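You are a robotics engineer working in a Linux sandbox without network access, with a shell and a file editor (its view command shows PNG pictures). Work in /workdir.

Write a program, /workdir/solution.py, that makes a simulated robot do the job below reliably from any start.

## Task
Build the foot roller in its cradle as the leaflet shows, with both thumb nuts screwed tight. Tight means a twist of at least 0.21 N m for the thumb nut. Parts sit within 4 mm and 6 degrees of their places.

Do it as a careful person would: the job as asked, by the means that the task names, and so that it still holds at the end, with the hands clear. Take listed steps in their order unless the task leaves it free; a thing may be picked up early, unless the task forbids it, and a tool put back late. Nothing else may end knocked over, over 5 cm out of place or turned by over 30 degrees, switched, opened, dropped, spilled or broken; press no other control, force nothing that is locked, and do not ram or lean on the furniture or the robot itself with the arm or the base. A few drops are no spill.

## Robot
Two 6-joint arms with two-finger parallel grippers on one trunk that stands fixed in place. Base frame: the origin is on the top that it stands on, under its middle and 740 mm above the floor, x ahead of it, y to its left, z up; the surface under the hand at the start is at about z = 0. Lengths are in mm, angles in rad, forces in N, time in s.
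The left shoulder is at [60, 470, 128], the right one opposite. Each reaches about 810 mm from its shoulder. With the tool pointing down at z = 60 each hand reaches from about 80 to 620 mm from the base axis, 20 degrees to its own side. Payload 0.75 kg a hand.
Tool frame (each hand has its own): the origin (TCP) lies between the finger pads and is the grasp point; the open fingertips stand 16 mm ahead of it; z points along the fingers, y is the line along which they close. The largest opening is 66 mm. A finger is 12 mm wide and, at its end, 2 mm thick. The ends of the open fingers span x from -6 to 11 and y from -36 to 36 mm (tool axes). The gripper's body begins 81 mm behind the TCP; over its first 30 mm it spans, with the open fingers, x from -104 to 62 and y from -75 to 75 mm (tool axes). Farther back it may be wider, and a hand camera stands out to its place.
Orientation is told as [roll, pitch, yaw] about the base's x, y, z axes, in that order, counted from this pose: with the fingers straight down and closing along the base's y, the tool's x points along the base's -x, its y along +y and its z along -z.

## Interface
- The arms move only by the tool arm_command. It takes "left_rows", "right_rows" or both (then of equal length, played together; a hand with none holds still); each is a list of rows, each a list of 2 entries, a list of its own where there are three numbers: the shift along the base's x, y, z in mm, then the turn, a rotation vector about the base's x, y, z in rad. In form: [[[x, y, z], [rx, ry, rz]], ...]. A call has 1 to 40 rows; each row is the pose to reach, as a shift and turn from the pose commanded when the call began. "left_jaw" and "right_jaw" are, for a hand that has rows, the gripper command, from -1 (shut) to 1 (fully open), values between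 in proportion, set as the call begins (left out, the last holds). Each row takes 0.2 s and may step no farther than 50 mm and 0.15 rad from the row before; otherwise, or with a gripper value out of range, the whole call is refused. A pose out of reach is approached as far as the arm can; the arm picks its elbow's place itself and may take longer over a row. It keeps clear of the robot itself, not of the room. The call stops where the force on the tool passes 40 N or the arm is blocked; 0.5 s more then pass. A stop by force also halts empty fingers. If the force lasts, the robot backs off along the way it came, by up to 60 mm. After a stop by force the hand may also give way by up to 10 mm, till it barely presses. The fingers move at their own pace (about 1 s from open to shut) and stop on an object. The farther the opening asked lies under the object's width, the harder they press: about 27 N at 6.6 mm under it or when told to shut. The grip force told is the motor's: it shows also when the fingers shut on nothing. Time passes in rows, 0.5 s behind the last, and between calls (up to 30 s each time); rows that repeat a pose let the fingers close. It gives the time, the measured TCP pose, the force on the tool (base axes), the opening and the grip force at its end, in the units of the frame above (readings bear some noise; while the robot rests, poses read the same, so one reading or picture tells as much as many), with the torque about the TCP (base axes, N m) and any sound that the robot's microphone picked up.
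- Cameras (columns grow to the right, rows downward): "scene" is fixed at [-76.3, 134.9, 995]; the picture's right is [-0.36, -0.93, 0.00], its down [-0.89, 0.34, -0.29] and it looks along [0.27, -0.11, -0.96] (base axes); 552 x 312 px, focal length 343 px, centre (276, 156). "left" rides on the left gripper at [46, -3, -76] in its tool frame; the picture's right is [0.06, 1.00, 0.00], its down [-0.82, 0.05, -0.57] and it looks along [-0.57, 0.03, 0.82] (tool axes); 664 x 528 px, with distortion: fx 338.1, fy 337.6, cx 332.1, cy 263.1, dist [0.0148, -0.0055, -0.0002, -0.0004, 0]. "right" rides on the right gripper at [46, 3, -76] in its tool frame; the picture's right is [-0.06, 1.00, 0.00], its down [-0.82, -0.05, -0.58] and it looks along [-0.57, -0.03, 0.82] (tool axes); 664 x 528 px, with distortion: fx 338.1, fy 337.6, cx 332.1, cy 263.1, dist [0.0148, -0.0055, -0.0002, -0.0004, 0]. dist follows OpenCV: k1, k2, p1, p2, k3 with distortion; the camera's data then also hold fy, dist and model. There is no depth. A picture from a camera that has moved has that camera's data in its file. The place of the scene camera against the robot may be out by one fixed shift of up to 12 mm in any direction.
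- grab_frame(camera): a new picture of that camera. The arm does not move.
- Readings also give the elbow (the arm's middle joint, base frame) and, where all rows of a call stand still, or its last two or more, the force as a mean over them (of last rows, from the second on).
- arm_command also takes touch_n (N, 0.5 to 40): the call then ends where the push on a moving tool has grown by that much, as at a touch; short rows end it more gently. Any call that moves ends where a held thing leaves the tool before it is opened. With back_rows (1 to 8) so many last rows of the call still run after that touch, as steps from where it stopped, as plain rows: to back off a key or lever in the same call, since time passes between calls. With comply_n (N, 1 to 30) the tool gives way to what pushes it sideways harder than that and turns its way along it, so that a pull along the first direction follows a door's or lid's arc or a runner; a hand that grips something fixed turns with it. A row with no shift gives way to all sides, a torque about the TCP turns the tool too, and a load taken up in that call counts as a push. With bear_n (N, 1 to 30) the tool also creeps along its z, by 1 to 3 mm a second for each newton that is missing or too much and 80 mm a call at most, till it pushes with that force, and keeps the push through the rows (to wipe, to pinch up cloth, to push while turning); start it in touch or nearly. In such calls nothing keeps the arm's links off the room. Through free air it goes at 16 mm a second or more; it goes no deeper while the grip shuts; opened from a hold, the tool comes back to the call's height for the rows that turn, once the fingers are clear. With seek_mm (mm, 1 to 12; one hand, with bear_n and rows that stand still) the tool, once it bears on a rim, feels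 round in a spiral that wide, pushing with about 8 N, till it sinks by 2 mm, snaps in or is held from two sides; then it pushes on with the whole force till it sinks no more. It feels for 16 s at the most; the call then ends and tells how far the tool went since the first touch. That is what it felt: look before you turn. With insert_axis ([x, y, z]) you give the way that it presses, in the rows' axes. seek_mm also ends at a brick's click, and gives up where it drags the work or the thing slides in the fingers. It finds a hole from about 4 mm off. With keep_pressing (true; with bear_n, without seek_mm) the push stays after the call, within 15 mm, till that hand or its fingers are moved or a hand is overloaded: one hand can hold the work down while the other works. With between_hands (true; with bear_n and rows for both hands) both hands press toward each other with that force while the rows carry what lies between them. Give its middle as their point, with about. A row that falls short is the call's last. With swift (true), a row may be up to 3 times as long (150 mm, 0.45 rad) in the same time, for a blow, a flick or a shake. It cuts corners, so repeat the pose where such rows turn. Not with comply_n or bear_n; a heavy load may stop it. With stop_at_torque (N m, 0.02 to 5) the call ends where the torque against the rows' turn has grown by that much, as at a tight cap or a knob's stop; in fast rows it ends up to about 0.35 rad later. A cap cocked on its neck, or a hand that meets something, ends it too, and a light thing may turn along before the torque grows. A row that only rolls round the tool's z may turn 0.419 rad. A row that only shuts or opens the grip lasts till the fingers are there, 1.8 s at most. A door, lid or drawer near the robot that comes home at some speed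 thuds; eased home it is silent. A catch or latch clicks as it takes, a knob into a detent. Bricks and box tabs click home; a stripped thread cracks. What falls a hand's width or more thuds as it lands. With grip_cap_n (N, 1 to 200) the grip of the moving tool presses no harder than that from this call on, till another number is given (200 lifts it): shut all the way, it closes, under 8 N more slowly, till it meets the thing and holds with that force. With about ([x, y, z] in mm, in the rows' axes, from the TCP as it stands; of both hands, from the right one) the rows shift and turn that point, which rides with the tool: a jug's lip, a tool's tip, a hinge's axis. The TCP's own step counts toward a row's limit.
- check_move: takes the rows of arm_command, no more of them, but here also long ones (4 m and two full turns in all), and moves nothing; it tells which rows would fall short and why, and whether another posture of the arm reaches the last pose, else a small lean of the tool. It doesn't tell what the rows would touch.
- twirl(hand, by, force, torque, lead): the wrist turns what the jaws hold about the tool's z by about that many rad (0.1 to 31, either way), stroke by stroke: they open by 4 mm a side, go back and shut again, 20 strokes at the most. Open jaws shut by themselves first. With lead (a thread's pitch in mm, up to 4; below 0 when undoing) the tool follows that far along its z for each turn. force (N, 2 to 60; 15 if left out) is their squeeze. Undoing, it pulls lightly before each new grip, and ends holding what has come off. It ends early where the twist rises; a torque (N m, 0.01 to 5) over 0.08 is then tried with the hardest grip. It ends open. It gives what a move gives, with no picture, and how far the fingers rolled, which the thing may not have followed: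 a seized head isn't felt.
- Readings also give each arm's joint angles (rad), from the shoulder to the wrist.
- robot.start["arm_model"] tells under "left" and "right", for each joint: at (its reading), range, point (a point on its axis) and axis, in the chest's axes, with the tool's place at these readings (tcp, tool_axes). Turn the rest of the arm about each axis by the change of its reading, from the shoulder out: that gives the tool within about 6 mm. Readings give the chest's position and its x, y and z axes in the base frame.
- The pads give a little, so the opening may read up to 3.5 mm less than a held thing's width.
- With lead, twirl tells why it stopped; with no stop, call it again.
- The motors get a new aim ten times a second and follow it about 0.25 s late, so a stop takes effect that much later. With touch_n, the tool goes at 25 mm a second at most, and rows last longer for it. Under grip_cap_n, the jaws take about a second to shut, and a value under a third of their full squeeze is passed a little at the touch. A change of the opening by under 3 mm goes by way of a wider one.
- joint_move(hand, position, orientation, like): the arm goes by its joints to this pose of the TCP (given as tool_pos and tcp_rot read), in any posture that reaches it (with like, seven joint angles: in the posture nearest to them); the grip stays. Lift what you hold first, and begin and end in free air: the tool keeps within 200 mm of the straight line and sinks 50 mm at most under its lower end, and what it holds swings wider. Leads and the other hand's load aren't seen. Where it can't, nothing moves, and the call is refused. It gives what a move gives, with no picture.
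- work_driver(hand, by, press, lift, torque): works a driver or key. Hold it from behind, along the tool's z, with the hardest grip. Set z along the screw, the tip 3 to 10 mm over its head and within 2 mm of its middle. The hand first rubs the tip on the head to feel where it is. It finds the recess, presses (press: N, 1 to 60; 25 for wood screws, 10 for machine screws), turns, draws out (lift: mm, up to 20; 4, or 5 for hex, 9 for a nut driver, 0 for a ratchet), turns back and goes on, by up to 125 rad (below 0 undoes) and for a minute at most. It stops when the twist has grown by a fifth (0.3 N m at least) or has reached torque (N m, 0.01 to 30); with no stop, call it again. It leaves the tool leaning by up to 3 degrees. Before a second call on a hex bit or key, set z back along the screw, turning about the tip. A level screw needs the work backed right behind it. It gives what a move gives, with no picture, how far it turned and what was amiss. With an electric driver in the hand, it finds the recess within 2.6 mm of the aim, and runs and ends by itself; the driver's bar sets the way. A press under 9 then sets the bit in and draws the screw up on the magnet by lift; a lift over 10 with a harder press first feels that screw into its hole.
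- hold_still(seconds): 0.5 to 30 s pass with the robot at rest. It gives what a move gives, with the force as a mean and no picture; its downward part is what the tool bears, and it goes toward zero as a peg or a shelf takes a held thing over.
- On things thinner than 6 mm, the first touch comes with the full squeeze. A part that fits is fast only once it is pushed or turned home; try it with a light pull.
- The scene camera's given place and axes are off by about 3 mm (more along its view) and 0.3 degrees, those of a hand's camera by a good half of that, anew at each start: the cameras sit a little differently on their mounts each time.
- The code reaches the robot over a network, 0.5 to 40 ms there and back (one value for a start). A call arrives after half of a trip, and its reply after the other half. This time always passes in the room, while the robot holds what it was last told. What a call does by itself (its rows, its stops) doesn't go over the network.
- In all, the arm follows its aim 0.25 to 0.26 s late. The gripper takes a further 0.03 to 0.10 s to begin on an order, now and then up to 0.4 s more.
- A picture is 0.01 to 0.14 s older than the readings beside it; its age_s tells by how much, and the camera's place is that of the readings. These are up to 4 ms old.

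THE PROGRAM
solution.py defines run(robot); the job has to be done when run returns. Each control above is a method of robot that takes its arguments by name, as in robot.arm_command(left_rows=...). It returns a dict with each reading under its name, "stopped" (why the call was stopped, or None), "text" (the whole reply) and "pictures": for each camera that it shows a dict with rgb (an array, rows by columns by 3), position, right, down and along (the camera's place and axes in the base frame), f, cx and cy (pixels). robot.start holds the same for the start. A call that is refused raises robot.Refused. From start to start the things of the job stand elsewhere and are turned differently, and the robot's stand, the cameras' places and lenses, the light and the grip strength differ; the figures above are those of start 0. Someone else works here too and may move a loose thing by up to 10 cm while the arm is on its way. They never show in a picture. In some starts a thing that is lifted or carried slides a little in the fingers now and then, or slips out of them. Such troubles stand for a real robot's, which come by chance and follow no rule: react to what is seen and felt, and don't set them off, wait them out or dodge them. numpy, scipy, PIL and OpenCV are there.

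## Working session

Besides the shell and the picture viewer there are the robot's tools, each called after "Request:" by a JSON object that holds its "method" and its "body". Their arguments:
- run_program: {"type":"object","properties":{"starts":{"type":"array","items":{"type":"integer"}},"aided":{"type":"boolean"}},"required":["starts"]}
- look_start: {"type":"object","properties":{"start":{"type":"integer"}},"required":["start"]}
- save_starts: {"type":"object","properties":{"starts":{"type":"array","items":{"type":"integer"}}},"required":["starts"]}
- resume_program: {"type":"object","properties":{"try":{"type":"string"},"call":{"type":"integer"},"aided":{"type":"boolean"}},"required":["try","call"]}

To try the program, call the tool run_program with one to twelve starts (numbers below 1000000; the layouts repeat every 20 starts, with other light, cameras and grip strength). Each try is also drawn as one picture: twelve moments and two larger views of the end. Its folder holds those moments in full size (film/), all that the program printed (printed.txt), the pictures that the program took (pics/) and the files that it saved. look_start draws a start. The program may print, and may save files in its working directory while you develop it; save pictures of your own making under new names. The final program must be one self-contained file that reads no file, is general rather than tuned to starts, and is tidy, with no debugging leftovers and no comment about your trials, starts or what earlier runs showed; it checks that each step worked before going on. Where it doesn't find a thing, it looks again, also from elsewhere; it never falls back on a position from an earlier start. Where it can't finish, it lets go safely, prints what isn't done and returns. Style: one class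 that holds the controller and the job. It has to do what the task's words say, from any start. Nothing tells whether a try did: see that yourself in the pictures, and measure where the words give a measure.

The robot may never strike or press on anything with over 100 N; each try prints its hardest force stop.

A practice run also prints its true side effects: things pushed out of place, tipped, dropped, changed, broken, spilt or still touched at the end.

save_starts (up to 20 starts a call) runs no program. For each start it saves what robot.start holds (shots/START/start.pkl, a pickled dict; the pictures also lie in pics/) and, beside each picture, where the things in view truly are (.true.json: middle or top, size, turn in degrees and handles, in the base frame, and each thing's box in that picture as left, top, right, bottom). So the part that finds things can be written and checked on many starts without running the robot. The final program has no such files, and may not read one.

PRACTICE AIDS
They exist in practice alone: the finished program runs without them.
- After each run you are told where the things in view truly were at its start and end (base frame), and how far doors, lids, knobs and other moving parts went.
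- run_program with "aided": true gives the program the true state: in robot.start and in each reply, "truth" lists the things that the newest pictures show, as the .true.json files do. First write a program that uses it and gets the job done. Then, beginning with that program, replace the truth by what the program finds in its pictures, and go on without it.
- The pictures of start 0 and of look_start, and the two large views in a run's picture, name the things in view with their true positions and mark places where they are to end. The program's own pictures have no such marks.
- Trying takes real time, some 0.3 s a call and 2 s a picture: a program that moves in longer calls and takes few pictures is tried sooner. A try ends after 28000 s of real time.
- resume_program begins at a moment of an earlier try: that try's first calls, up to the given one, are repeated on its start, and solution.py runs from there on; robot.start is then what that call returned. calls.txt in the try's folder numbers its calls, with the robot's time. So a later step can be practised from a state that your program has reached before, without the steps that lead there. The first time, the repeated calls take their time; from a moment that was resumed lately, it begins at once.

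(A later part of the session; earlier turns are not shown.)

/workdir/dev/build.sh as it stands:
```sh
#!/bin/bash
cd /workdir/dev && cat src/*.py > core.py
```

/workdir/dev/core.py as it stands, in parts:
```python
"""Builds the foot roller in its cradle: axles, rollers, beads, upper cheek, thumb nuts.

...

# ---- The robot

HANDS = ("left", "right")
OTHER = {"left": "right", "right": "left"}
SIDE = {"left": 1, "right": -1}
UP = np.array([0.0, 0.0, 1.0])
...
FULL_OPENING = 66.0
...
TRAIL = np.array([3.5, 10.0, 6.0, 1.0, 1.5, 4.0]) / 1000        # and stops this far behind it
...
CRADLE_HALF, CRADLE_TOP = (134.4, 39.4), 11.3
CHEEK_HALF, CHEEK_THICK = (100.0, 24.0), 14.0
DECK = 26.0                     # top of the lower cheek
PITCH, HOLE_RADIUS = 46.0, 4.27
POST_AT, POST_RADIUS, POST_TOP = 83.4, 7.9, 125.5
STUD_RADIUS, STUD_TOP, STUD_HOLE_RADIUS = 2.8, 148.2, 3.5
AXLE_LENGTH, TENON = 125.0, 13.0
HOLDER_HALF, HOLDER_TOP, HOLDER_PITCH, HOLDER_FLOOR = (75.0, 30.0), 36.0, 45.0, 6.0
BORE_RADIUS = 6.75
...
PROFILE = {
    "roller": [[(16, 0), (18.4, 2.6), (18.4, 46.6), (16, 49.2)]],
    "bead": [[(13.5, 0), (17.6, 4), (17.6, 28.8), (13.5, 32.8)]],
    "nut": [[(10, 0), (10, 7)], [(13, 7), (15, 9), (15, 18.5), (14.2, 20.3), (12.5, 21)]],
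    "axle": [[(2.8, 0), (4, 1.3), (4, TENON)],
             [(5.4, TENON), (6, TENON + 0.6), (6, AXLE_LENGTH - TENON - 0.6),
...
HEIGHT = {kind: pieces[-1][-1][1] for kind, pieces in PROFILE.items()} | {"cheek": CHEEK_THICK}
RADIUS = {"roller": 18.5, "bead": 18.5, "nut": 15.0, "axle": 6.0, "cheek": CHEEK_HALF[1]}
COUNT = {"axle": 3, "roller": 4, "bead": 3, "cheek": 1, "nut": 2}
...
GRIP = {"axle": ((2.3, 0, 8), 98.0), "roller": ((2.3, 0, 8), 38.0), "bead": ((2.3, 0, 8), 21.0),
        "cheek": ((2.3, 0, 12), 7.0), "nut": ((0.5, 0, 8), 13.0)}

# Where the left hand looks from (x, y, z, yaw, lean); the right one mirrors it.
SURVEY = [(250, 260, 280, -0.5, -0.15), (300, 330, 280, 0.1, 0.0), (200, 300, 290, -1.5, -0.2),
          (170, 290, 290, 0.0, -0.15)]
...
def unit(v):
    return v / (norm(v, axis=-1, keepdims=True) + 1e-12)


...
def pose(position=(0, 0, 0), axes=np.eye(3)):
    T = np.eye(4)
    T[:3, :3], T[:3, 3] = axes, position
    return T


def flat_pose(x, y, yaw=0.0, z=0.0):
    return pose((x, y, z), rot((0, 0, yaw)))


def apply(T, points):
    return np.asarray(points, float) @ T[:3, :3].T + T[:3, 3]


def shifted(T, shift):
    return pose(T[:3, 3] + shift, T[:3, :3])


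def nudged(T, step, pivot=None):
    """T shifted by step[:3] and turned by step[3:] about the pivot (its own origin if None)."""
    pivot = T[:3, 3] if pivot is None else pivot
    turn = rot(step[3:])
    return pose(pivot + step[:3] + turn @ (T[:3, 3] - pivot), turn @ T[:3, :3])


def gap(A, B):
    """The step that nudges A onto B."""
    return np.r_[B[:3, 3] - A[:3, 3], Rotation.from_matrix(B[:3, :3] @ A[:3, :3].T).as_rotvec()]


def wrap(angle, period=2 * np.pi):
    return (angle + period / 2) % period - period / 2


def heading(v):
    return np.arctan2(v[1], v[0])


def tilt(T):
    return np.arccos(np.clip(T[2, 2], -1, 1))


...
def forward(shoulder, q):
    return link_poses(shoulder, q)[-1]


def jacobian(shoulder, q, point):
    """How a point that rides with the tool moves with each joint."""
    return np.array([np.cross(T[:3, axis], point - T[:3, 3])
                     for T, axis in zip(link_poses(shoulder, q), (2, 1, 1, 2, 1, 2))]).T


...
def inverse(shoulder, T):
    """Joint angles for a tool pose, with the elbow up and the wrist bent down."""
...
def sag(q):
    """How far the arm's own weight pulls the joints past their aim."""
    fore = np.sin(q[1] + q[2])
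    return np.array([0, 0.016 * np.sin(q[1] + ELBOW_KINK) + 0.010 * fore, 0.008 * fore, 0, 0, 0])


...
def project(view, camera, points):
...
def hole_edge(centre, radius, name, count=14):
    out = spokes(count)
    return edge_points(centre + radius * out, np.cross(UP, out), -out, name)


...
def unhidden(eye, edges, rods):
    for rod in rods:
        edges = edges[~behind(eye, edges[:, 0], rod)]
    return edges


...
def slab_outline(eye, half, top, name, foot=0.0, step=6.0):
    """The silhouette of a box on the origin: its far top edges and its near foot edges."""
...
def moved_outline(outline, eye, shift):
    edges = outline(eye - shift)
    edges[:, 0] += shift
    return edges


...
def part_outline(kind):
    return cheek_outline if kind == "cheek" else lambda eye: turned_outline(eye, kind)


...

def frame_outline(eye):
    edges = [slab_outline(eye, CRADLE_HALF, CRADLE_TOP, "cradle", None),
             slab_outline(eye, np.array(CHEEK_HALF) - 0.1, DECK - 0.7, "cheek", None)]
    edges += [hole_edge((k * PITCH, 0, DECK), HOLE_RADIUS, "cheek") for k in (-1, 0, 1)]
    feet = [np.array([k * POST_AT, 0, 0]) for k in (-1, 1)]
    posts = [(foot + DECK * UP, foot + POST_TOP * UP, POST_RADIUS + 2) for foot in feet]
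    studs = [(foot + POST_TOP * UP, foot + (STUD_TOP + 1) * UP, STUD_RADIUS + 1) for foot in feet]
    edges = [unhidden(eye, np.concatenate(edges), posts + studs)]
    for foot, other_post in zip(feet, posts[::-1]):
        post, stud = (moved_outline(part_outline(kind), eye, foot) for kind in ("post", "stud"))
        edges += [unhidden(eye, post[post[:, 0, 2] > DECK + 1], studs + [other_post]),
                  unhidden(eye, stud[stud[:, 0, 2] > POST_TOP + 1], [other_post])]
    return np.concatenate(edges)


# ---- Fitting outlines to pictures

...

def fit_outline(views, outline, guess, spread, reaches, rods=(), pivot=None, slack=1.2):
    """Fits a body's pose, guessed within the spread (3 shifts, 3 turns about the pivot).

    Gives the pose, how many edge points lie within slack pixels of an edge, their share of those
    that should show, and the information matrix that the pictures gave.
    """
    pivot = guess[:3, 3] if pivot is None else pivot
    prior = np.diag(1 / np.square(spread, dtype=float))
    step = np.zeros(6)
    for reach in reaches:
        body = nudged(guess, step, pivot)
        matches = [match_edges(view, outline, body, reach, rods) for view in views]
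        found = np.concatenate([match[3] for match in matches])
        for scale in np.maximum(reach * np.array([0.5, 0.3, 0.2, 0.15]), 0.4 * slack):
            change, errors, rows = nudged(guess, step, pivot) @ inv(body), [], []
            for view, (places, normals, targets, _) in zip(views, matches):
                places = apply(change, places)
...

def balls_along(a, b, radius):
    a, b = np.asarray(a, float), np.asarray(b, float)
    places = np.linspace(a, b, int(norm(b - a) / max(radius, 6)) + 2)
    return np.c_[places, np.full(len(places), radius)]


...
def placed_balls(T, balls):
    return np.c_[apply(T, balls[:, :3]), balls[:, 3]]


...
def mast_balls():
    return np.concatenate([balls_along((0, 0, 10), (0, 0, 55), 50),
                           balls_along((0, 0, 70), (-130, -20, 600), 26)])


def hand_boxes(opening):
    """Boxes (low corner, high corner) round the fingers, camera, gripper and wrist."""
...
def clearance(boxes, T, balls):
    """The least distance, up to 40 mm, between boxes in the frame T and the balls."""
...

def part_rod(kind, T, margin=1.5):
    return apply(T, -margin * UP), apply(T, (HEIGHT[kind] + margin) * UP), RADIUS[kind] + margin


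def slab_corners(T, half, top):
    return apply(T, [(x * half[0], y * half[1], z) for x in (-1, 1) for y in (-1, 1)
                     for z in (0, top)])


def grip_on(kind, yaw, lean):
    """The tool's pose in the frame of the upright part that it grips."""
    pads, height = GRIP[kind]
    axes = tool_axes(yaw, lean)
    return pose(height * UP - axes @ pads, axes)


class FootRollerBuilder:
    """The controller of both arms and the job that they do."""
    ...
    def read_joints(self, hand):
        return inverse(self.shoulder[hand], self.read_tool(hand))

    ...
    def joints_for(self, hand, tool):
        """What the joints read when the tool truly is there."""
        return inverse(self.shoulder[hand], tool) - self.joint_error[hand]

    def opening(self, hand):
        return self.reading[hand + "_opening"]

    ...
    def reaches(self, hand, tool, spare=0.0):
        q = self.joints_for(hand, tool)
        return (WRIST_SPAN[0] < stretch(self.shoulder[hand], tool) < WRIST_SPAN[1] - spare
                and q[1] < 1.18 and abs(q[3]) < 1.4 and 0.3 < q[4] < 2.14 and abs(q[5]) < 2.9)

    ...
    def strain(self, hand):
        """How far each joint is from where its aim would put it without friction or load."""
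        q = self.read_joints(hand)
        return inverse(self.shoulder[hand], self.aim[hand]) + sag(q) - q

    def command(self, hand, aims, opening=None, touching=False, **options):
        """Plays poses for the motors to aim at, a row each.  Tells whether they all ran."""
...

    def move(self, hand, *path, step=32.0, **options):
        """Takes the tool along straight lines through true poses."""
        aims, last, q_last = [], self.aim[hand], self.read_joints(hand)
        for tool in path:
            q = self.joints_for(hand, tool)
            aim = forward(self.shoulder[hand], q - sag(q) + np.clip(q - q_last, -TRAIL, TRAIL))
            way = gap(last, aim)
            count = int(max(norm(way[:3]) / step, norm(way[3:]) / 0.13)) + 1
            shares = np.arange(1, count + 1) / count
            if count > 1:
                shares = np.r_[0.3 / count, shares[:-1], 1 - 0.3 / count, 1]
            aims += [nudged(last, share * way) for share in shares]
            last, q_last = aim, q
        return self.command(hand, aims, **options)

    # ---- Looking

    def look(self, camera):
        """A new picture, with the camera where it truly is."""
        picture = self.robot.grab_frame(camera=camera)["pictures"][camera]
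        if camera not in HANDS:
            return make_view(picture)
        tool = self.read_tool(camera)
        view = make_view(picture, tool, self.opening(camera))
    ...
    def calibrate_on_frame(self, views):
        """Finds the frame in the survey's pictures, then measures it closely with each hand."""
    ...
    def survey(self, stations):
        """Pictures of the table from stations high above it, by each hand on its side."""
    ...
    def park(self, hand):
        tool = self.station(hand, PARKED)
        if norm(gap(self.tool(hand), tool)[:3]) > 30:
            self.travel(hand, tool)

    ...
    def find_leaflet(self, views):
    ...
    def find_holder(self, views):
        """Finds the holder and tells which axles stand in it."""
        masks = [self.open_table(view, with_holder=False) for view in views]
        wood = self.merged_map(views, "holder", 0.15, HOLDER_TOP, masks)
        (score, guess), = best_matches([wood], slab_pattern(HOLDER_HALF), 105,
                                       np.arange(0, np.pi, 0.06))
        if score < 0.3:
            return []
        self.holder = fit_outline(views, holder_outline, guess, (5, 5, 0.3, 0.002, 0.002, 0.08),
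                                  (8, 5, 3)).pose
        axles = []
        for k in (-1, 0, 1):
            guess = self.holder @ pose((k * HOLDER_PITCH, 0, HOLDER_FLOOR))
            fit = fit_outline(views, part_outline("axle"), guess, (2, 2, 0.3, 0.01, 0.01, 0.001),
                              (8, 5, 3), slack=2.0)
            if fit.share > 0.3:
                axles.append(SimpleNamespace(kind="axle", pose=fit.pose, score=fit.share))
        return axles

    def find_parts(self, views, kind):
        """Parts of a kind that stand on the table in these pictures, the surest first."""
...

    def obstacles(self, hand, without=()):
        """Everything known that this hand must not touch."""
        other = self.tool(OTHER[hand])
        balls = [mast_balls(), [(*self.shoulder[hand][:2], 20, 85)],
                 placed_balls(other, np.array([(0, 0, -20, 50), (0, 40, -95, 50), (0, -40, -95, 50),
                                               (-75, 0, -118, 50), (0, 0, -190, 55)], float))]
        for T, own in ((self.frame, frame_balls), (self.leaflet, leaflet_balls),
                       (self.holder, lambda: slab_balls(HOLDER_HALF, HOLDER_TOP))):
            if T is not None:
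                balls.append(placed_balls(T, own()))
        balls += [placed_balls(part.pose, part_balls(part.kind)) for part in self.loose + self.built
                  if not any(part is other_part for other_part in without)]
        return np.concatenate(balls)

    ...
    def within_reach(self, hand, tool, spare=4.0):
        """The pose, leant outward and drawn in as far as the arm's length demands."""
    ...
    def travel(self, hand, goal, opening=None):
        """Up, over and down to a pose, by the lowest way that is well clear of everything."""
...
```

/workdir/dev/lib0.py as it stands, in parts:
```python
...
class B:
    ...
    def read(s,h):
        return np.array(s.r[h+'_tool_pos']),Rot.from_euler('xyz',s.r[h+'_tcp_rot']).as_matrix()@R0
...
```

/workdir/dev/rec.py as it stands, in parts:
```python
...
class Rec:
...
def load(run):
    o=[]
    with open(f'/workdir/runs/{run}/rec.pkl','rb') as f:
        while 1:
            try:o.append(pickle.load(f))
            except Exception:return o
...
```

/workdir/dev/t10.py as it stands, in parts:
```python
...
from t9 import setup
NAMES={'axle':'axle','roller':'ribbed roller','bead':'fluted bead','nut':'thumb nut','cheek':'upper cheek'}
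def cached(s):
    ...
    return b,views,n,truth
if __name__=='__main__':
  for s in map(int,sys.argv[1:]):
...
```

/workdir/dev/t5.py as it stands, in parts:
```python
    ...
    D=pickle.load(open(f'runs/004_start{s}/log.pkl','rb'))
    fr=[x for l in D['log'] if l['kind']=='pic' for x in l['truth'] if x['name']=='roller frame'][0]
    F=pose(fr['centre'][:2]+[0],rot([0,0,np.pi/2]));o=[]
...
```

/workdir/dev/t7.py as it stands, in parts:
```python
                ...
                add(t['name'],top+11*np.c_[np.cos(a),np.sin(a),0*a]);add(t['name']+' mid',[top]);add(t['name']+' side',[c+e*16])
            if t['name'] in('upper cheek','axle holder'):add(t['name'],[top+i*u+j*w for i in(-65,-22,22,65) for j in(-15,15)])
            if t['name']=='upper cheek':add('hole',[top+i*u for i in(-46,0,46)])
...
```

View /workdir/pics/h.png

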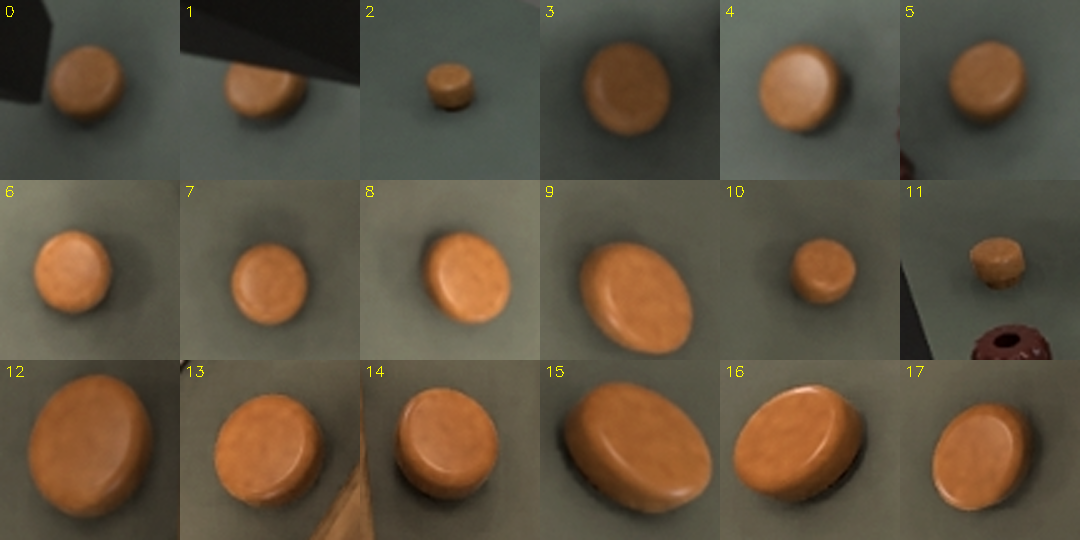

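```bash
cd /workdir/dev; python - <<'EOF'
import re
p='src/d_ctrl.py';s=open(p).read()
a=s.index('    def move(self');b=s.index('    # ---- Looking')
s=s[:a]+'''    def move(self, hand, *path, step=40.0, **options):
        """Takes the tool along straight lines through true poses, easing in and out."""
        corners, q_last = [self.aim[hand]], self.read_joints(hand)
        for tool in path:
            q = self.joints_for(hand, tool)
            lead = np.clip(q - q_last, -TRAIL, TRAIL)
            corners.append(forward(self.shoulder[hand], q - sag(q) + lead))
            q_last = q
        return self.command(hand, paced(corners, step), **options)

    def shift_joints(self, hand, change, rows=1, **options):
        """Moves the aims of some joints alone; friction holds the others exactly still."""
        q = inverse(self.shoulder[hand], self.aim[hand])
        return self.command(hand, [forward(self.shoulder[hand], q + change * (k + 1) / rows)
                                   for k in range(rows)], **options)

    def levers(self, hand, point):
        return jacobian(self.shoulder[hand], self.read_joints(hand) + self.joint_error[hand], point)

    def steer(self, hand, in_tool, goal, tolerance):
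        """Brings a point of the tool to where sink() would take it to the goal; gives the miss."""
        for attempt in range(16):
            point = apply(self.tool(hand), in_tool)
            levers = self.levers(hand, (point + goal) / 2)
            miss = (goal - point - levers[:, 1] * (goal - point)[2] / levers[2, 1])[:2]
            if norm(miss) < tolerance * max(1, attempt / 7):
                break
            change = np.zeros(6)
            change[3:5] = np.linalg.solve(levers[:2, 3:5], 0.7 * miss + 0.1 * unit(miss))
            self.shift_joints(hand, np.clip(change, -0.02, 0.02))
        LOG('steer',attempt,miss.round(2),'z',(point-goal)[2].round(1))#DEV
        return norm(miss)

    def sink(self, hand, in_tool, height):
        """Lowers a point of the tool by the shoulder alone; gives the height that it gets to."""
        point = apply(self.tool(hand), in_tool)
        change = np.eye(6)[1] * (height - point[2]) / self.levers(hand, point)[2, 1]
        self.shift_joints(hand, change, rows=int(abs(height - point[2]) / 3) + 1, touching=True)
        return apply(self.tool(hand), in_tool)[2]

    def set_jaws(self, hand, opening):
        self.command(hand, [self.aim[hand]] * 3, opening=opening, touching=True)

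'''+s[b:]
open(p,'w').write(s)

p='src/a_base.py';s=open(p).read()
s=s.replace('''def wrap(angle''','''def paced(corners, step):
    """Poses along the lines between corner poses, at most step apart and closer at both ends."""
    ways = [gap(a, b) for a, b in zip(corners, corners[1:])]
    ends = np.cumsum([0] + [max(norm(way[:3]) / step, norm(way[3:]) / 0.135, 1e-6) for way in ways])
    count = int(ends[-1] + 1.6)
    speeds = np.minimum(1, 0.4 + 0.4 * np.minimum(np.arange(count), np.arange(count)[::-1]))
    speeds = np.insert(speeds, count // 2, 1.0) if speeds.sum() < ends[-1] else speeds
    stops = np.interp(np.cumsum(speeds) * ends[-1] / speeds.sum(), ends, np.arange(len(ends)))
    legs = np.minimum(stops.astype(int), len(ways) - 1)
    return [nudged(corners[leg], (stop - leg) * ways[leg]) for leg, stop in zip(legs, stops)]


def wrap(angle''',1)
s=s.replace('''# ---- The robot
''','''from devlog import LOG, TRUTH, SHOW, CHECKPOINT #DEV
# ---- The robot
''',1)
open(p,'w').write(s)

p='src/c_room.py';s=open(p).read()
a=s.index('def part_rod(');b=s.index('def slab_corners')
s=s[:a]+s[b:]
open(p,'w').write(s)

p='src/b_vision.py';s=open(p).read()
a=s.index('def frame_outline');b=s.index('# ---- Fitting outlines')
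s=s[:a]+'''def part_rods(kind, T, margin=1.0):
    """Rods that stand for a part as something that hides others."""
    if kind == "cheek":
        x, z = CHEEK_HALF[0] + margin, CHEEK_THICK / 2
        return [(apply(T, (-x, y, z)), apply(T, (x, y, z)), z + 1 + margin)
                for y in (-18, -9, 0, 9, 18)]
    return [(apply(T, piece[0][1] * UP), apply(T, piece[-1][1] * UP), max(piece)[0] + margin)
            for piece in PROFILE[kind]]


def frame_outline(eye, built=()):
    """The frame in its cradle, with the parts (kind, place) that are built onto it."""
    edges = [slab_outline(eye, CRADLE_HALF, CRADLE_TOP, "cradle", None),
             slab_outline(eye, np.array(CHEEK_HALF) - 0.1, DECK - 0.7, "cheek", None)]
    edges += [hole_edge((k * PITCH, 0, DECK), HOLE_RADIUS, "cheek") for k in (-1, 0, 1)]
    parts = [(kind, np.array([k * POST_AT, 0, 0])) for kind in ("post", "stud") for k in (-1, 1)]
    parts += built
    rods = [part_rods(kind, pose(place)) for kind, place in parts]
    edges = [unhidden(eye, np.concatenate(edges), sum(rods, []))]
    for index, (kind, place) in enumerate(parts):
        own = moved_outline(part_outline(kind), eye, place)
        own = own[own[:, 0, 2] > max(DECK, place[2] + FOOT.get(kind, 0)) + 1]
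        edges.append(unhidden(eye, own, sum(rods[:index] + rods[index + 1:], [])))
    return np.concatenate(edges)


'''+s[b:]
open(p,'w').write(s)
p='src/a_base.py';s=open(p).read()
s=s.replace('''RADIUS = {"roller"''','''FOOT = {kind: pieces[0][0][1] for kind, pieces in PROFILE.items()}
RADIUS = {"roller"''',1)
s=s.replace('''# Where the left hand looks''','''# The heights at which a part's foot has to find its way onto a peg or into a hole, and how well.
GATES = {"axle": [(DECK, 0.45)], "roller": [(AXLE_TOP, 1.2), (AXLE_TOP - TENON, 0.5)],
         "bead": [(AXLE_TOP, 1.2), (AXLE_TOP - TENON, 0.5)],
         "cheek": [(STUD_TOP, 0.4), (AXLE_TOP, 3.0)], "nut": [(STUD_TOP, 0.4)]}

# Where the left hand looks''',1)
s=s.replace('''HOLDER_HALF, HOLDER_TOP, HOLDER_PITCH''','''AXLE_TOP = DECK + AXLE_LENGTH - TENON
HOLDER_HALF, HOLDER_TOP, HOLDER_PITCH''',1)
open(p,'w').write(s)
EOF
cat > devlog.py <<'EOF'
import numpy as np, cv2, pickle, os, time
np.set_printoptions(suppress=True,precision=2,linewidth=200,legacy='1.25')
S={'b':None,'f':None,'k':0,'show':True}
NAMES={'axle':'axle','roller':'ribbed roller','bead':'fluted bead','nut':'thumb nut','cheek':'upper cheek','frame':'roller frame','holder':'axle holder'}
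def attach(b,path='log.txt'):
    S['b']=b;S['f']=open(path,'w') if path else None
def LOG(*a):
    b=S['b']
    if b is None:return
    t='[%d %.0f] '%(getattr(b.robot,'n',0),b.reading['time'])+' '.join(('%.2f'%x if isinstance(x,float) else str(x)) for x in a)
    if S['f']:S['f'].write(t+'\n');S['f'].flush()
    else:print(t)
def TRUTH(kind,near):
    b=S['b'];T=getattr(b.robot,'truth',None) if b else None
    if not T:return None
    c=[t for t in T if t['name']==NAMES[kind]]
    if not c:return None
    t=min(c,key=lambda t:np.linalg.norm(np.array(t['centre'][:2]+t['foot_top_z'][:1])-np.asarray(near)[:3]))
    return (t['centre'],t['yaw'],t['tilt'],t['foot_top_z'])
def SHOW(name,view,*items):
    """items: (outline, pose, rods)"""
    if S['b'] is None or not S['show']:return
    import core
    im=np.ascontiguousarray((view.light**(1/2.2)*255).astype(np.uint8)[...,::-1])
    im=cv2.resize(im,None,fx=2,fy=2,interpolation=cv2.INTER_CUBIC)
    cols=[(0,255,0),(255,255,0),(255,0,255),(0,255,255)]
    for k,(outline,T,rods) in enumerate(items):
        eye=view.camera[:3,3]
        e=outline(core.apply(np.linalg.inv(T),eye));e[:,0]=core.apply(T,e[:,0]);e=core.unhidden(eye,e,rods)
        for p in core.project(view,view.camera,e[:,0]):
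            cv2.circle(im,tuple(int(round(v)) for v in p*2+.5),1,cols[k%4],-1)
    cv2.imwrite('v%04d_%s.jpg'%(S['b'].robot.n,name),im[::-1,::-1],[1,88])
def CHECKPOINT(tag):
    b=S['b']
    if b is None:return
    d={k:v for k,v in b.__dict__.items() if k not in('robot','reading')}
    pickle.dump(d,open('state_%d.pkl'%b.robot.n,'wb'));LOG('CHECKPOINT',tag)
EOF
cat > src/f_handle.py <<'EOF'
    # ---- Planning grips

    def jaw_gap(self, kind):
        return min(2 * RADIUS[kind] + 20, FULL_OPENING)

    def table_grip(self, hand, kind, at, lean, balls):
        """The best grip, as (merit, grip), for a part that stands on the table or in the holder."""
        bearing, boxes = self.bearing(hand, at[:3, 3]), hand_boxes(self.jaw_gap(kind))
        own_yaw = heading(at[:, 0])
        yaws = (0, np.pi) if kind == "cheek" else bearing - own_yaw + np.arange(-1.8, 1.81, 0.2)
        options = []
        for yaw in yaws:
            grip = grip_on(kind, yaw, lean)
            way = [shifted(at @ grip, rise * UP) for rise in (0, 25, 50)]
            if all(self.reaches(hand, tool, 2) for tool in way[::2]):
                room = min(clearance(boxes, tool, balls) for tool in way)
                if room > 4:
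                    options.append((min(room, 16) - 2 * abs(wrap(yaw + own_yaw - bearing)), grip))
        return max(options, key=lambda option: option[0], default=None)

    def seat_grip(self, hand, kind, place, lean, balls):
        """The best grip, as (merit, grip), for putting a part at its place on the frame."""
        seat = self.frame @ pose(place)
        inward = 0.0 if SIDE[hand] * seat[1, 0] < 0 else np.pi
        turns = (0.0,) if kind == "cheek" else SIDE[hand] * np.array([0.0, 0.2, 0.4])
        top = GATES[kind][0][0] - place[2] + 16
        options = []
        for turn in turns:
            grip = grip_on(kind, inward + turn, lean)
            if all(self.reaches(hand, shifted(seat @ grip, rise * UP)) for rise in (0, top)):
                fall = self.free_fall(kind, seat @ grip, balls)
                if fall <= (45 if kind in ("roller", "bead") else 0):
                    options.append((-fall / 10 - 3 * abs(turn), grip))
        return max(options, key=lambda option: option[0], default=None)

    def free_fall(self, kind, seated, balls):
        """How far over its seated pose the hand has to stop and open."""
        boxes = hand_boxes(2 * RADIUS[kind] + 10)
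        return next((rise + 3 for rise in range(60, -1, -3)
                     if clearance(boxes, shifted(seated, rise * UP), balls) < 4), 0)

    def plan_carry(self, hand, part, place=None, spot=None):
        """How a hand could take a part to a place on the frame, or to a spot on the table."""
        balls = self.obstacles(hand, without=[part], other_hand=False)
        leans = (0.0,) if part.kind == "nut" and spot is None else LEANS
        plans = []
        for lean in leans:
            pick = self.table_grip(hand, part.kind, part.pose, lean, balls)
            put = pick and (self.seat_grip(hand, part.kind, place, lean, balls) if spot is None
                            else self.table_grip(hand, part.kind, spot, lean, balls))
            if put:
                plans.append(SimpleNamespace(hand=hand, part=part, pick=pick[1], put=put[1],
                                             lean=lean, merit=pick[0] + put[0] - 30 * abs(lean)))
            if len(plans) == 2:
                break
        return max(plans, key=lambda plan: plan.merit, default=None)

    # ---- Picking up

    def look_closely(self, hand, part, grip):
        """Looks at a part from just above its grip; tells whether it is still there."""
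        self.travel(hand, shifted(part.pose @ grip, 50 * UP), opening=FULL_OPENING)
        view = self.look(hand)
        fit = fit_outline([view], part_outline(part.kind), part.pose,
                          (4, 4, 1.0, 0.004, 0.004, 0.05 if part.kind == "cheek" else 0.001),
                          (18, 12, 7, 4, 3), slack=1.8)
        LOG('close',part.kind,fit.count,fit.share,gap(part.pose,fit.pose),fit.pose[:3,3],TRUTH(part.kind,fit.pose[:3,3]))#DEV
        SHOW('close',view,(part_outline(part.kind),fit.pose,()))#DEV
        if fit.count < 25 or fit.share < 0.4:
            return False
        part.pose = flat_pose(*fit.pose[:2, 3], heading(fit.pose[:, 0]), fit.pose[2, 3])
        return True

    def pick(self, plan):
        """Grips a part and lifts it clear; tells whether it is in the fingers."""
        hand, part = plan.hand, plan.part
        tool, pads = part.pose @ plan.pick, GRIP[part.kind][0]
        goal = apply(tool, pads)
        self.move(hand, shifted(tool, 6 * UP), step=14, opening=self.jaw_gap(part.kind))
        self.steer(hand, pads, goal, 0.8)
        self.sink(hand, pads, goal[2])
        LOG('pre-grip',gap(tool,self.tool(hand)))#DEV
        self.set_jaws(hand, 0)
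        LOG('grip',gap(tool,self.tool(hand)),self.opening(hand),self.reading[hand+'_finger_force'],TRUTH(part.kind,part.pose[:3,3]))#DEV
        in_tool = centred(inv(self.tool(hand)) @ part.pose, part.kind)
        self.loose = [other for other in self.loose if other is not part]
        self.held[hand] = SimpleNamespace(kind=part.kind, in_tool=in_tool)
        self.move(hand, shifted(tool, 45 * UP), step=9)
        LOG('lifted',self.opening(hand),self.reading['stopped'],self.held_pose(hand)[:3,3],TRUTH(part.kind,self.held_pose(hand)[:3,3]))#DEV
        return self.holds(hand)

    def holds(self, hand):
        held = self.held[hand]
        return bool(held) and -5 < self.opening(hand) - 2 * RADIUS[held.kind] < 3

    def held_pose(self, hand):
        return self.tool(hand) @ self.held[hand].in_tool

    # ---- Putting a part in its place

    def assembly_outline(self, eye):
        return frame_outline(eye, [(part.kind, part.place) for part in self.built])

    def measure_held(self, hand, view):
        held = self.held[hand]
        pads = apply(view.tool, GRIP[held.kind][0])
        guess = view.tool @ held.in_tool
        fit = fit_outline([view], part_outline(held.kind), guess,
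                          (2, 0.7, 1.0, 0.005, 0.03, 0.005), (12, 8, 5, 3, 3), pivot=pads,
                          axes=view.tool[:3, :3], slack=1.8)
        LOG('held',fit.count,fit.share,gap(held.in_tool,inv(view.tool)@fit.pose)*[1,1,1,1e3,1e3,1e3],fit.pose[:3,3],TRUTH(held.kind,fit.pose[:3,3]))#DEV
        if fit.share > 0.4:
            held.in_tool = inv(view.tool) @ fit.pose
        return fit.share > 0.4

    def sight(self, hand, entry):
        """Measures the held part, and the frame as this hand has it, in one picture."""
        view = self.look(hand)
        self.measure_held(hand, view)
        rods = part_rods(self.held[hand].kind, self.held_pose(hand), 1.5)
        fit = fit_outline([view], self.assembly_outline, self.frame,
                          (0.8, 0.8, 0.4, 0.002, 0.002, 0.003), (6, 4, 3), rods,
                          pivot=apply(self.frame, entry))
        LOG('sight',fit.count,fit.share,apply(fit.pose,entry)-apply(self.frame,entry),gap(self.frame,fit.pose)[3:]*1e3)#DEV
        SHOW('sight',view,(part_outline(self.held[hand].kind),self.held_pose(hand),()),(self.assembly_outline,fit.pose,rods))#DEV
        return fit.pose if fit.count > 30 and fit.share > 0.45 else self.frame

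    def carrying(self, hand, at, grip):
        """The tool's pose that stands the held part upright at a pose, turned as in the grip."""
        held = self.held[hand]
        if held.kind == "cheek":
            turn = np.pi * (inv(held.in_tool)[1, 1] * grip[1, 1] < 0)
        else:
            turn = heading(grip[:, 1]) - heading(inv(held.in_tool)[:, 1])
        return at @ flat_pose(0, 0, turn) @ inv(held.in_tool)

    def lower_in(self, plan, place):
        """Carries the held part over its place and feels it through its gates."""
        hand, kind = plan.hand, plan.part.kind
        entry = np.r_[place[:2], GATES[kind][0][0]]
        ahead = -unit(plan.put[:3, 0] * (1, 1, 0))
        lookout = entry + LOOKOUT[kind][0] * ahead + LOOKOUT[kind][1] * UP
        self.travel(hand, self.within_reach(
            hand, self.carrying(hand, self.frame @ pose(lookout), plan.put)))
        frame = self.sight(hand, entry)
        foot = self.held[hand].in_tool[:3, 3]
        self.move(hand, self.carrying(hand, frame @ pose(entry + 14 * UP), plan.put), step=14)
        for height, tolerance in GATES[kind]:
            gate = frame @ pose((*place[:2], height))
            for offset in PECKS:
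                self.move(hand, self.carrying(hand, shifted(gate, 5 * UP), plan.put), step=6)
                self.steer(hand, foot, apply(gate, offset), tolerance)
                depth = gate[2, 3] - self.sink(hand, foot, gate[2, 3] - 7)
                LOG('sunk',offset,depth,(inv(gate)@self.held_pose(hand))[:3,3],tilt(self.held_pose(hand)),self.strain(hand)*1e3,TRUTH(kind,gate[:3,3]))#DEV
                if depth > 3.5 or kind == "nut":
                    break
            else:
                return False
        if kind == "nut":
            return True
        seated = self.carrying(hand, frame @ pose(place), plan.put)
        fall = self.free_fall(kind, seated, self.obstacles(hand))
        self.move(hand, shifted(seated, fall * UP), step=8, touching=True)
        LOG('down',fall,(inv(frame@pose(place))@self.held_pose(hand))[:3,3],self.strain(hand)*1e3,TRUTH(kind,self.held_pose(hand)[:3,3]))#DEV
        return True

    def let_go(self, hand, height):
        """Opens the fingers a little and rises straight to a height."""
        self.set_jaws(hand, min(self.opening(hand) + 12, FULL_OPENING))
        LOG('let go',self.reading['text'][-120:].replace('\n',' ') if 'sound' in self.reading['text'] else '',TRUTH(self.held[hand].kind,self.held_pose(hand)[:3,3]))#DEV
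        self.held[hand] = None
        tool = self.tool(hand)
        self.move(hand, *[self.within_reach(hand, shifted(tool, share * (height - tool[2, 3]) * UP), 0)
                          for share in (0.3, 0.6, 1)], step=20)

EOF
python - <<'EOF'
p='/workdir/dev/src/a_base.py';s=open(p).read()
s=s.replace('''# Where the left hand looks''','''# From how far beyond and above its first gate the held part's place is looked at.
LOOKOUT = {"axle": (0, 16), "roller": (28, 22), "bead": (28, 22), "cheek": (0, 16), "nut": (28, 14)}
PECKS = [(0, 0, 0), (0, 0, 0)] + [(1.3 * np.cos(k), 1.3 * np.sin(k), 0) for k in np.arange(6) * np.pi / 3]
LEANS = (0.0, 0.08, 0.16, -0.1, 0.24, 0.32, -0.2, 0.4, -0.3)

# Where the left hand looks''',1)
open(p,'w').write(s)
p='/workdir/dev/src/c_room.py';s=open(p).read()
s+='''def centred(in_tool, kind):
    """A part's pose in the tool frame after the shut pads have squared it between them."""
    pads = apply(in_tool, GRIP[kind][1] * UP)
    across = in_tool[:3, 1] * np.sign(in_tool[1, 1])
    if kind != "cheek":
        across = unit(np.eye(3)[1] - in_tool[1, 2] * in_tool[:3, 2])
    return nudged(in_tool, np.r_[0, -pads[1], 0, np.cross(across, (0, 1, 0))], pads)


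'''
open(p,'w').write(s)
p='/workdir/dev/src/b_vision.py';s=open(p).read()
s=s.replace('''def fit_outline(views, outline, guess, spread, reaches, rods=(), pivot=None, slack=1.2):
    """Fits a body's pose, guessed within the spread (3 shifts, 3 turns about the pivot).
''','''def fit_outline(views, outline, guess, spread, reaches, rods=(), pivot=None, axes=np.eye(3),
                slack=1.2):
    """Fits a body's pose, guessed within the spread (along the axes, and about them at the pivot).
''')
s=s.replace('''    prior = np.diag(1 / np.square(spread, dtype=float))
''','''    basis = np.kron(np.eye(2), axes)
    prior = basis @ np.diag(1 / np.square(spread, dtype=float)) @ basis.T
''')
open(p,'w').write(s)
p='/workdir/dev/src/e_find.py';s=open(p).read()
a=s.index('    def obstacles');b=s.index('        for T, own in')
s=s[:a]+'''    def obstacles(self, hand, without=(), other_hand=True):
        """Everything known that this hand must not touch."""
        balls = [mast_balls(), [(*self.shoulder[hand][:2], 20, 85)]]
        if other_hand:
            balls.append(placed_balls(self.tool(OTHER[hand]), HAND_BALLS))
'''+s[b:]
open(p,'w').write(s)
p='/workdir/dev/src/c_room.py';s=open(p).read()
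s=s.replace('''def balls_along''','''HAND_BALLS = np.array([(0, 0, -20, 50), (0, 40, -95, 50), (0, -40, -95, 50), (-75, 0, -118, 50),
                       (0, 0, -190, 55)], float)


def balls_along''',1)
open(p,'w').write(s)
EOF
./build.sh
cat > t12.py <<'EOF'
# planner on all 20 layouts from truth
import sys,json,glob,pickle,time
from core import *
NAMES={'axle':'axle','ribbed roller':'roller','fluted bead':'bead','thumb nut':'nut','upper cheek':'cheek'}
def layout(s):
    T=[]
    for f in glob.glob(f'/workdir/shots/{s}/pics/*.true.json'):
        d=json.load(open(f));d=d['things'] if isinstance(d,dict) else d
        for t in d:
            if not any(t['name']==u['name'] and t['centre']==u['centre'] for u in T):T.append(t)
    class R: start=pickle.load(open(f'/workdir/shots/{s}/start.pkl','rb'))
    b=FootRollerBuilder(R)
    for t in T:
        P=flat_pose(*t['centre'][:2],np.radians(t['yaw']))
        if t['name']=='roller frame':b.frame=flat_pose(*t['centre'][:2],np.pi/2)
        elif t['name']=='axle holder':
            b.holder=P
            b.loose+=[SimpleNamespace(kind='axle',pose=P@pose((k*45,0,6))) for k in(-1,0,1)]
        elif t['name']=='roller leaflet':b.leaflet=flat_pose(t['centre'][0]-96,t['centre'][1],np.radians(t['yaw']+90))
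        elif t['name'] in NAMES and t['name']!='axle':b.loose.append(SimpleNamespace(kind=NAMES[t['name']],pose=P))
    return b
SEATS=[('axle',(x,0,13.)) for x in(-46,0,46)]+[('roller',(x,0,26+k*49.2)) for x in(-46,46) for k in(0,1)]+[('bead',(0,0,26+k*32.8)) for k in range(3)]+[('cheek',(0,0,125.5))]+[('nut',(x,0,139.5)) for x in(-83.4,83.4)]
if __name__=='__main__':
  for s in range(20):
    b=layout(s);o=[];t=time.time()
    if b.frame is None or b.holder is None:print(s,'incomplete');continue
    for kind,place in SEATS:
        place=np.array(place,float)
        ps=[p for p in b.loose if p.kind==kind]
        plans=[pl for p in ps for h in HANDS if (pl:=b.plan_carry(h,p,place))]
        if plans:
            pl=max(plans,key=lambda p:p.merit);b.loose=[p for p in b.loose if p is not pl.part]
            fall=b.free_fall(kind,b.frame@pose(place)@pl.put,b.obstacles(pl.hand,other_hand=False))
            o.append('%s%s%.2f/%d'%(kind[0],pl.hand[0].upper(),pl.lean,fall))
        else:
            o.append(kind[0]+('--' if ps else '??'))
            if ps:b.loose=[p for p in b.loose if p is not ps[0]]
        b.built.append(SimpleNamespace(kind=kind,place=place,pose=b.frame@pose(place)))
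    print(s,b.frame[:2,3],' '.join(o).replace('0.00','').replace('0.','.').replace('/0',''),round(time.time()-t))
EOF
python t12.py
```

```text
0 [280.  30.] aL aL aL rR/18 rL.08 rL/18 rL bL/24 bR.08 bR.08 cR.08 nR n-- 2
1 [280.  30.] aL aL aL rR/18 rL.08 rL/18 rL bR.08/27 bR.08 b-- cR.08 nR n-- 2
2 [330. -20.] aL.24 aL.08 aL rL.40/27 rL.40 rL/18 rL.16 bR/24 bR bR cR nR n-- 2
3 incomplete
4 [280.  30.] aL aL aL rL.08/9 rL.08 rL/18 rL bR.08/27 bL bR.08 cR.08 nR nL 2
5 [280.  30.] aL aL aL rL.08/9 rL.08 rL/18 rL bL/24 bR.08 bR.08 cR.08 nR n-- 2
6 [330. -20.] aL.24 aL.08 aL rR.16/21 rL.40 rL/18 rL bR/24 bR bR.16 cR nR n-- 2
7 [280.  30.] aL aL aL rL.08/9 rL.08 rL/18 r?? bR.08/27 bR.08 bR.08 cR.08 nR n-- 1
8 [280.  30.] aL aL aL rR/18 rL.08 rL/18 rL bR.08/27 bR.08 bR.08 cR.08 nR n?? 2
9 [280.  30.] aL aL aL rL.08/9 rL.08 rL/18 rL bL/24 bR.08 bR.08 cR.08 nR n-- 2
10 [330. -20.] aL.24 aL.08 aL rR.32/9 rL.40 rL/18 rL bR/24 bL.32/21 b?? cR nR nL 2
11 [280.  30.] aL aL aL rL.08/9 rL.08 rL/18 rR.32 bL/24 bR.08 bR.08 cR.08 nR n-- 2
12 [230. -20.] aL.08 aL aL rR/18 rR.16 rL/18 rL bR/24 bR bR cR nR n-- 2
13 [280.  30.] aL aL aL rL.08/9 rL.08 rL/18 rL bR.08/27 bR.08 bR.08 cR.08 nR n-- 2
14 [280.  30.] aL aL aL rL.08/9 rL.08 rL/18 rL bR.08/27 bR.08 bR.08 cR.08 nR n-- 2
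15 [330. -20.] aL.24 aL.08 aL rL.40/27 rL.40 rL/18 rL bR/24 bR bR cR nR n-- 2
16 [330. -20.] aL.24 aL.08 aL rL.40/27 rL.40 rL/18 rL bR/24 bR bR cR nR n-- 3
17 incomplete
18 [180.  30.] aL aL aL rL/6 rL rL/18 rL.08 bL/24 bR bR cR nR n-- 2
19 [280.  30.] aL aL aL rR/18 rL.08 rL/18 rL bR.08/27 bR.08 bL cR.08 nR n-- 2
```

```bash
cd /workdir/dev; cat > src/g_job.py <<'EOF'
    # ---- The job

    def take_stock(self):
        views = self.survey(SURVEY)
        if not self.calibrate_on_frame(views):
            return False
        self.find_leaflet(views)
        for kind, count in COUNT.items():
            self.loose += self.find_parts(views, kind)[:count]
        LOG('stock',self.frame[:2,3],[(p.kind,p.pose[:2,3].round().tolist()) for p in self.loose])#DEV
        return True

    def fit_part(self, kind, place):
        plans = [plan for part in self.loose if part.kind == kind for hand in HANDS
                 if (plan := self.plan_carry(hand, part, place))]
        if not plans:
            return None
        plan = max(plans, key=lambda plan: plan.merit)
        hand = plan.hand
        LOG('PLAN',kind,place,hand,plan.lean,plan.part.pose[:2,3])#DEV
        self.park(OTHER[hand])
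        if not (self.look_closely(hand, plan.part, plan.pick) and self.pick(plan)
                and self.lower_in(plan, place)):
            return None
        if kind != "nut":
            self.let_go(hand, 185)
            self.built.append(SimpleNamespace(kind=kind, place=place, pose=self.frame @ pose(place)))
            view = self.look(hand)
            SHOW('after',view,(self.assembly_outline,self.frame,()))#DEV
            LOG('after',TRUTH(kind,self.built[-1].pose[:3,3]),TRUTH('frame',[0,0,0]))#DEV
        return hand

EOF
sed -i 's/if fit.share > 0.3:/if fit.share > 0.22:/' src/e_find.py
./build.sh
cat > ../solution.py <<'EOF'
import sys,os; sys.path.insert(0,'/workdir/dev')
from core import *
from rec import *
import devlog
def run(robot):
    s=int(os.getcwd().split('start')[-1].split('_')[0])
    b=FootRollerBuilder(Rec(robot));devlog.attach(b)
    b.take_stock();CHECKPOINT('stock')
    A=[('axle',(x,0,13.)) for x in(-46,0,46)]+[('roller',(46,0,26+k*49.2)) for k in(0,1)]
    B=[('cheek',(0,0,125.5)),('nut',(-83.4,0,139.5))]
    for kind,place in (A if s in(0,2) else B):
        hand=b.fit_part(kind,np.array(place,float));CHECKPOINT(kind)
        if not hand:print('failed',kind);return
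    if kind=='nut':
        b.look(hand)
        for k in range(4):
            b.reading=b.robot.twirl(hand=hand,by=25,force=25,torque=0.3,lead=1.0)
            LOG(b.reading['text'],TRUTH('nut',b.tool(hand)[:3,3]),b.tool(hand)[:3,3])
            if b.reading['stopped']:break
        b.look(hand)
EOF
```

```text
(no output)
```

Request:
{"method": "run_program", "body": {"starts": [0,2,12,4], "aided": true}}

```text
start 0: the program ran to its end; ended at 89 s after 46 calls; force stops 0; side effects: none; picture: runs/007_start0/film.png
truly, at the start (base frame, mm): upper cheek middle [390.0, -213.0, 7.0], turned 97.0 degrees; axle middle [409.0, 277.0, 69.0], turned -88.0 degrees; axle middle [410.0, 232.0, 69.0], turned -88.0 degrees; axle middle [411.0, 187.0, 69.0], turned -88.0 degrees; ribbed roller middle [135.0, 80.0, 25.0], turned -159.0 degrees; ribbed roller middle [287.0, 241.0, 25.0], turned 100.0 degrees; ribbed roller middle [205.0, 318.0, 25.0], turned -134.0 degrees; ribbed roller middle [391.0, 67.0, 25.0], turned 2.0 degrees; fluted bead middle [300.0, -217.0, 16.0], turned -37.0 degrees; fluted bead middle [412.0, -70.0, 16.0], turned 108.0 degrees; fluted bead middle [181.0, -60.0, 16.0], turned -124.0 degrees; thumb nut middle [104.0, -233.0, 11.0], turned 43.0 degrees; thumb nut middle [231.0, -322.0, 11.0], turned 63.0 degrees; roller frame middle [280.0, 30.0, 81.0], turned -90.0 degrees; axle holder middle [410.0, 232.0, 18.0], turned -88.0 degrees; roller leaflet middle [568.0, 62.0, 133.0], turned -90.0 degrees
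truly, at the end (base frame, mm): upper cheek middle [390.0, -213.0, 7.0], turned 97.0 degrees; axle middle [409.0, 277.0, 69.0], turned -88.0 degrees; axle middle [410.0, 232.0, 69.0], turned -88.0 degrees; axle middle [411.0, 187.0, 69.0], turned -88.0 degrees; ribbed roller middle [135.0, 80.0, 25.0], turned -159.0 degrees; ribbed roller middle [287.0, 241.0, 25.0], turned 100.0 degrees; ribbed roller middle [205.0, 318.0, 25.0], turned -134.0 degrees; ribbed roller middle [391.0, 67.0, 25.0], turned 2.0 degrees; fluted bead middle [300.0, -217.0, 16.0], turned -37.0 degrees; fluted bead middle [412.0, -70.0, 16.0], turned 108.0 degrees; fluted bead middle [181.0, -60.0, 16.0], turned -124.0 degrees; thumb nut middle [104.0, -233.0, 11.0], turned 43.0 degrees; thumb nut middle [231.0, -322.0, 11.0], turned 63.0 degrees; axle holder middle [410.0, 232.0, 18.0], turned -88.0 degrees; roller leaflet middle [568.0, 62.0, 133.0], turned -90.0 degrees; roller frame middle [280.0, 30.0, 81.0], turned -90.0 degrees
failed axle

start 2: the program ran to its end; ended at 90 s after 46 calls; force stops 0; side effects: none; picture: runs/007_start2/film.png
truly, at the start (base frame, mm): upper cheek middle [445.0, -357.0, 7.0], turned 74.0 degrees; axle middle [449.0, 269.0, 69.0], turned -88.0 degrees; axle middle [451.0, 224.0, 69.0], turned -88.0 degrees; axle middle [453.0, 179.0, 69.0], turned -88.0 degrees; ribbed roller middle [458.0, 372.0, 25.0], turned 63.0 degrees; ribbed roller middle [184.0, 202.0, 25.0], turned 115.0 degrees; ribbed roller middle [603.0, 248.0, 25.0], turned -69.0 degrees; ribbed roller middle [320.0, 218.0, 25.0], turned 156.0 degrees; fluted bead middle [154.0, -208.0, 16.0], turned -160.0 degrees; fluted bead middle [204.0, -44.0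, 16.0], turned -160.0 degrees; fluted bead middle [459.0, -111.0, 16.0], turned -150.0 degrees; thumb nut middle [310.0, -334.0, 11.0], turned -123.0 degrees; thumb nut middle [436.0, -8.0, 11.0], turned 126.0 degrees; roller frame middle [330.0, -20.0, 81.0], turned -90.0 degrees; axle holder middle [451.0, 224.0, 18.0], turned -88.0 degrees; roller leaflet middle [615.0, -62.0, 133.0], turned -92.0 degrees
truly, at the end (base frame, mm): upper cheek middle [445.0, -357.0, 7.0], turned 74.0 degrees; axle middle [449.0, 269.0, 69.0], turned -88.0 degrees; axle middle [451.0, 224.0, 69.0], turned -88.0 degrees; axle middle [453.0, 179.0, 69.0], turned -88.0 degrees; ribbed roller middle [458.0, 372.0, 25.0], turned 63.0 degrees; ribbed roller middle [184.0, 202.0, 25.0], turned 115.0 degrees; ribbed roller middle [603.0, 248.0, 25.0], turned -69.0 degrees; ribbed roller middle [320.0, 218.0, 25.0], turned 156.0 degrees; fluted bead middle [154.0, -208.0, 16.0], turned -160.0 degrees; fluted bead middle [204.0, -44.0, 16.0], turned -160.0 degrees; fluted bead middle [459.0, -111.0, 16.0], turned -150.0 degrees; thumb nut middle [310.0, -334.0, 11.0], turned -123.0 degrees; thumb nut middle [436.0, -8.0, 11.0], turned 126.0 degrees; axle holder middle [451.0, 224.0, 18.0], turned -88.0 degrees; roller frame middle [330.0, -20.0, 81.0], turned -90.0 degrees; roller leaflet middle [615.0, -62.0, 133.0], turned -92.0 degrees
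failed axle

start 12: the program ran to its end; ended at 155 s after 116 calls; force stops 0; side effects: fr cheek is still touched; picture: runs/007_start12/film.png
truly, at the start (base frame, mm): upper cheek middle [328.0, -380.0, 7.0], turned 170.0 degrees; axle middle [311.0, 197.0, 69.0], turned -86.0 degrees; axle middle [314.0, 152.0, 69.0], turned -86.0 degrees; axle middle [317.0, 107.0, 69.0], turned -86.0 degrees; ribbed roller middle [105.0, -33.0, 25.0], turned 17.0 degrees; ribbed roller middle [122.0, 115.0, 25.0], turned 101.0 degrees; ribbed roller middle [263.0, 355.0, 25.0], turned 178.0 degrees; ribbed roller middle [169.0, 226.0, 25.0], turned -63.0 degrees; fluted bead middle [324.0, -155.0, 16.0], turned -141.0 degrees; fluted bead middle [71.0, -213.0, 16.0], turned 30.0 degrees; fluted bead middle [380.0, -67.0, 16.0], turned 73.0 degrees; thumb nut middle [252.0, -290.0, 11.0], turned 136.0 degrees; thumb nut middle [403.0, -255.0, 11.0], turned 7.0 degrees; roller leaflet middle [521.0, -7.0, 133.0], turned -89.0 degrees; axle holder middle [314.0, 152.0, 18.0], turned -86.0 degrees; roller frame middle [230.0, -20.0, 81.0], turned -90.0 degrees
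truly, at the end (base frame, mm): upper cheek middle [233.0, -19.0, 157.0], turned -90.0 degrees; axle middle [311.0, 197.0, 69.0], turned -86.0 degrees; axle middle [314.0, 152.0, 69.0], turned -86.0 degrees; axle middle [317.0, 107.0, 69.0], turned -86.0 degrees; ribbed roller middle [105.0, -33.0, 25.0], turned 17.0 degrees; ribbed roller middle [122.0, 115.0, 25.0], turned 101.0 degrees; ribbed roller middle [263.0, 355.0, 25.0], turned 178.0 degrees; ribbed roller middle [169.0, 226.0, 25.0], turned -63.0 degrees; fluted bead middle [324.0, -155.0, 16.0], turned -141.0 degrees; fluted bead middle [71.0, -213.0, 16.0], turned 30.0 degrees; fluted bead middle [380.0, -67.0, 16.0], turned 73.0 degrees; thumb nut middle [252.0, -290.0, 11.0], turned 136.0 degrees; thumb nut middle [403.0, -255.0, 11.0], turned 7.0 degrees; roller frame middle [230.0, -20.0, 81.0], turned -90.0 degrees; axle holder middle [314.0, 152.0, 18.0], turned -86.0 degrees; roller leaflet middle [521.0, -7.0, 133.0], turned -89.0 degrees
failed cheek

start 4: the program ran to its end; ended at 173 s after 139 calls; force stops 0; side effects: fr cheek is still touched; picture: runs/007_start4/film.png
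truly, at the start (base frame, mm): upper cheek middle [381.0, -119.0, 7.0], turned -78.0 degrees; axle middle [386.0, 376.0, 69.0], turned -122.0 degrees; axle middle [362.0, 338.0, 69.0], turned -122.0 degrees; axle middle [338.0, 300.0, 69.0], turned -122.0 degrees; ribbed roller middle [235.0, 419.0, 25.0], turned -30.0 degrees; ribbed roller middle [90.0, 265.0, 25.0], turned 173.0 degrees; ribbed roller middle [191.0, 187.0, 25.0], turned -171.0 degrees; ribbed roller middle [513.0, 395.0, 25.0], turned -74.0 degrees; fluted bead middle [201.0, 6.0, 16.0], turned -19.0 degrees; fluted bead middle [289.0, -208.0, 16.0], turned -118.0 degrees; fluted bead middle [254.0, -139.0, 16.0], turned 162.0 degrees; thumb nut middle [120.0, 130.0, 11.0], turned 9.0 degrees; thumb nut middle [286.0, -359.0, 11.0], turned -106.0 degrees; roller frame middle [280.0, 30.0, 81.0], turned -90.0 degrees; roller leaflet middle [541.0, -50.0, 133.0], turned -90.0 degrees; axle holder middle [362.0, 338.0, 18.0], turned -122.0 degrees
truly, at the end (base frame, mm): upper cheek middle [281.0, 30.0, 159.0], turned -90.0 degrees; axle middle [386.0, 376.0, 69.0], turned -122.0 degrees; axle middle [362.0, 338.0, 69.0], turned -122.0 degrees; axle middle [338.0, 300.0, 69.0], turned -122.0 degrees; ribbed roller middle [235.0, 419.0, 25.0], turned -30.0 degrees; ribbed roller middle [90.0, 265.0, 25.0], turned 173.0 degrees; ribbed roller middle [191.0, 187.0, 25.0], turned -171.0 degrees; ribbed roller middle [513.0, 395.0, 25.0], turned -74.0 degrees; fluted bead middle [201.0, 6.0, 16.0], turned -19.0 degrees; fluted bead middle [289.0, -208.0, 16.0], turned -118.0 degrees; fluted bead middle [254.0, -139.0, 16.0], turned 162.0 degrees; thumb nut middle [120.0, 130.0, 11.0], turned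 9.0 degrees; thumb nut middle [286.0, -359.0, 11.0], turned -106.0 degrees; roller frame middle [280.0, 30.0, 81.0], turned -90.0 degrees; axle holder middle [362.0, 338.0, 18.0], turned -122.0 degrees; roller leaflet middle [541.0, -50.0, 133.0], turned -90.0 degrees
failed cheek
```

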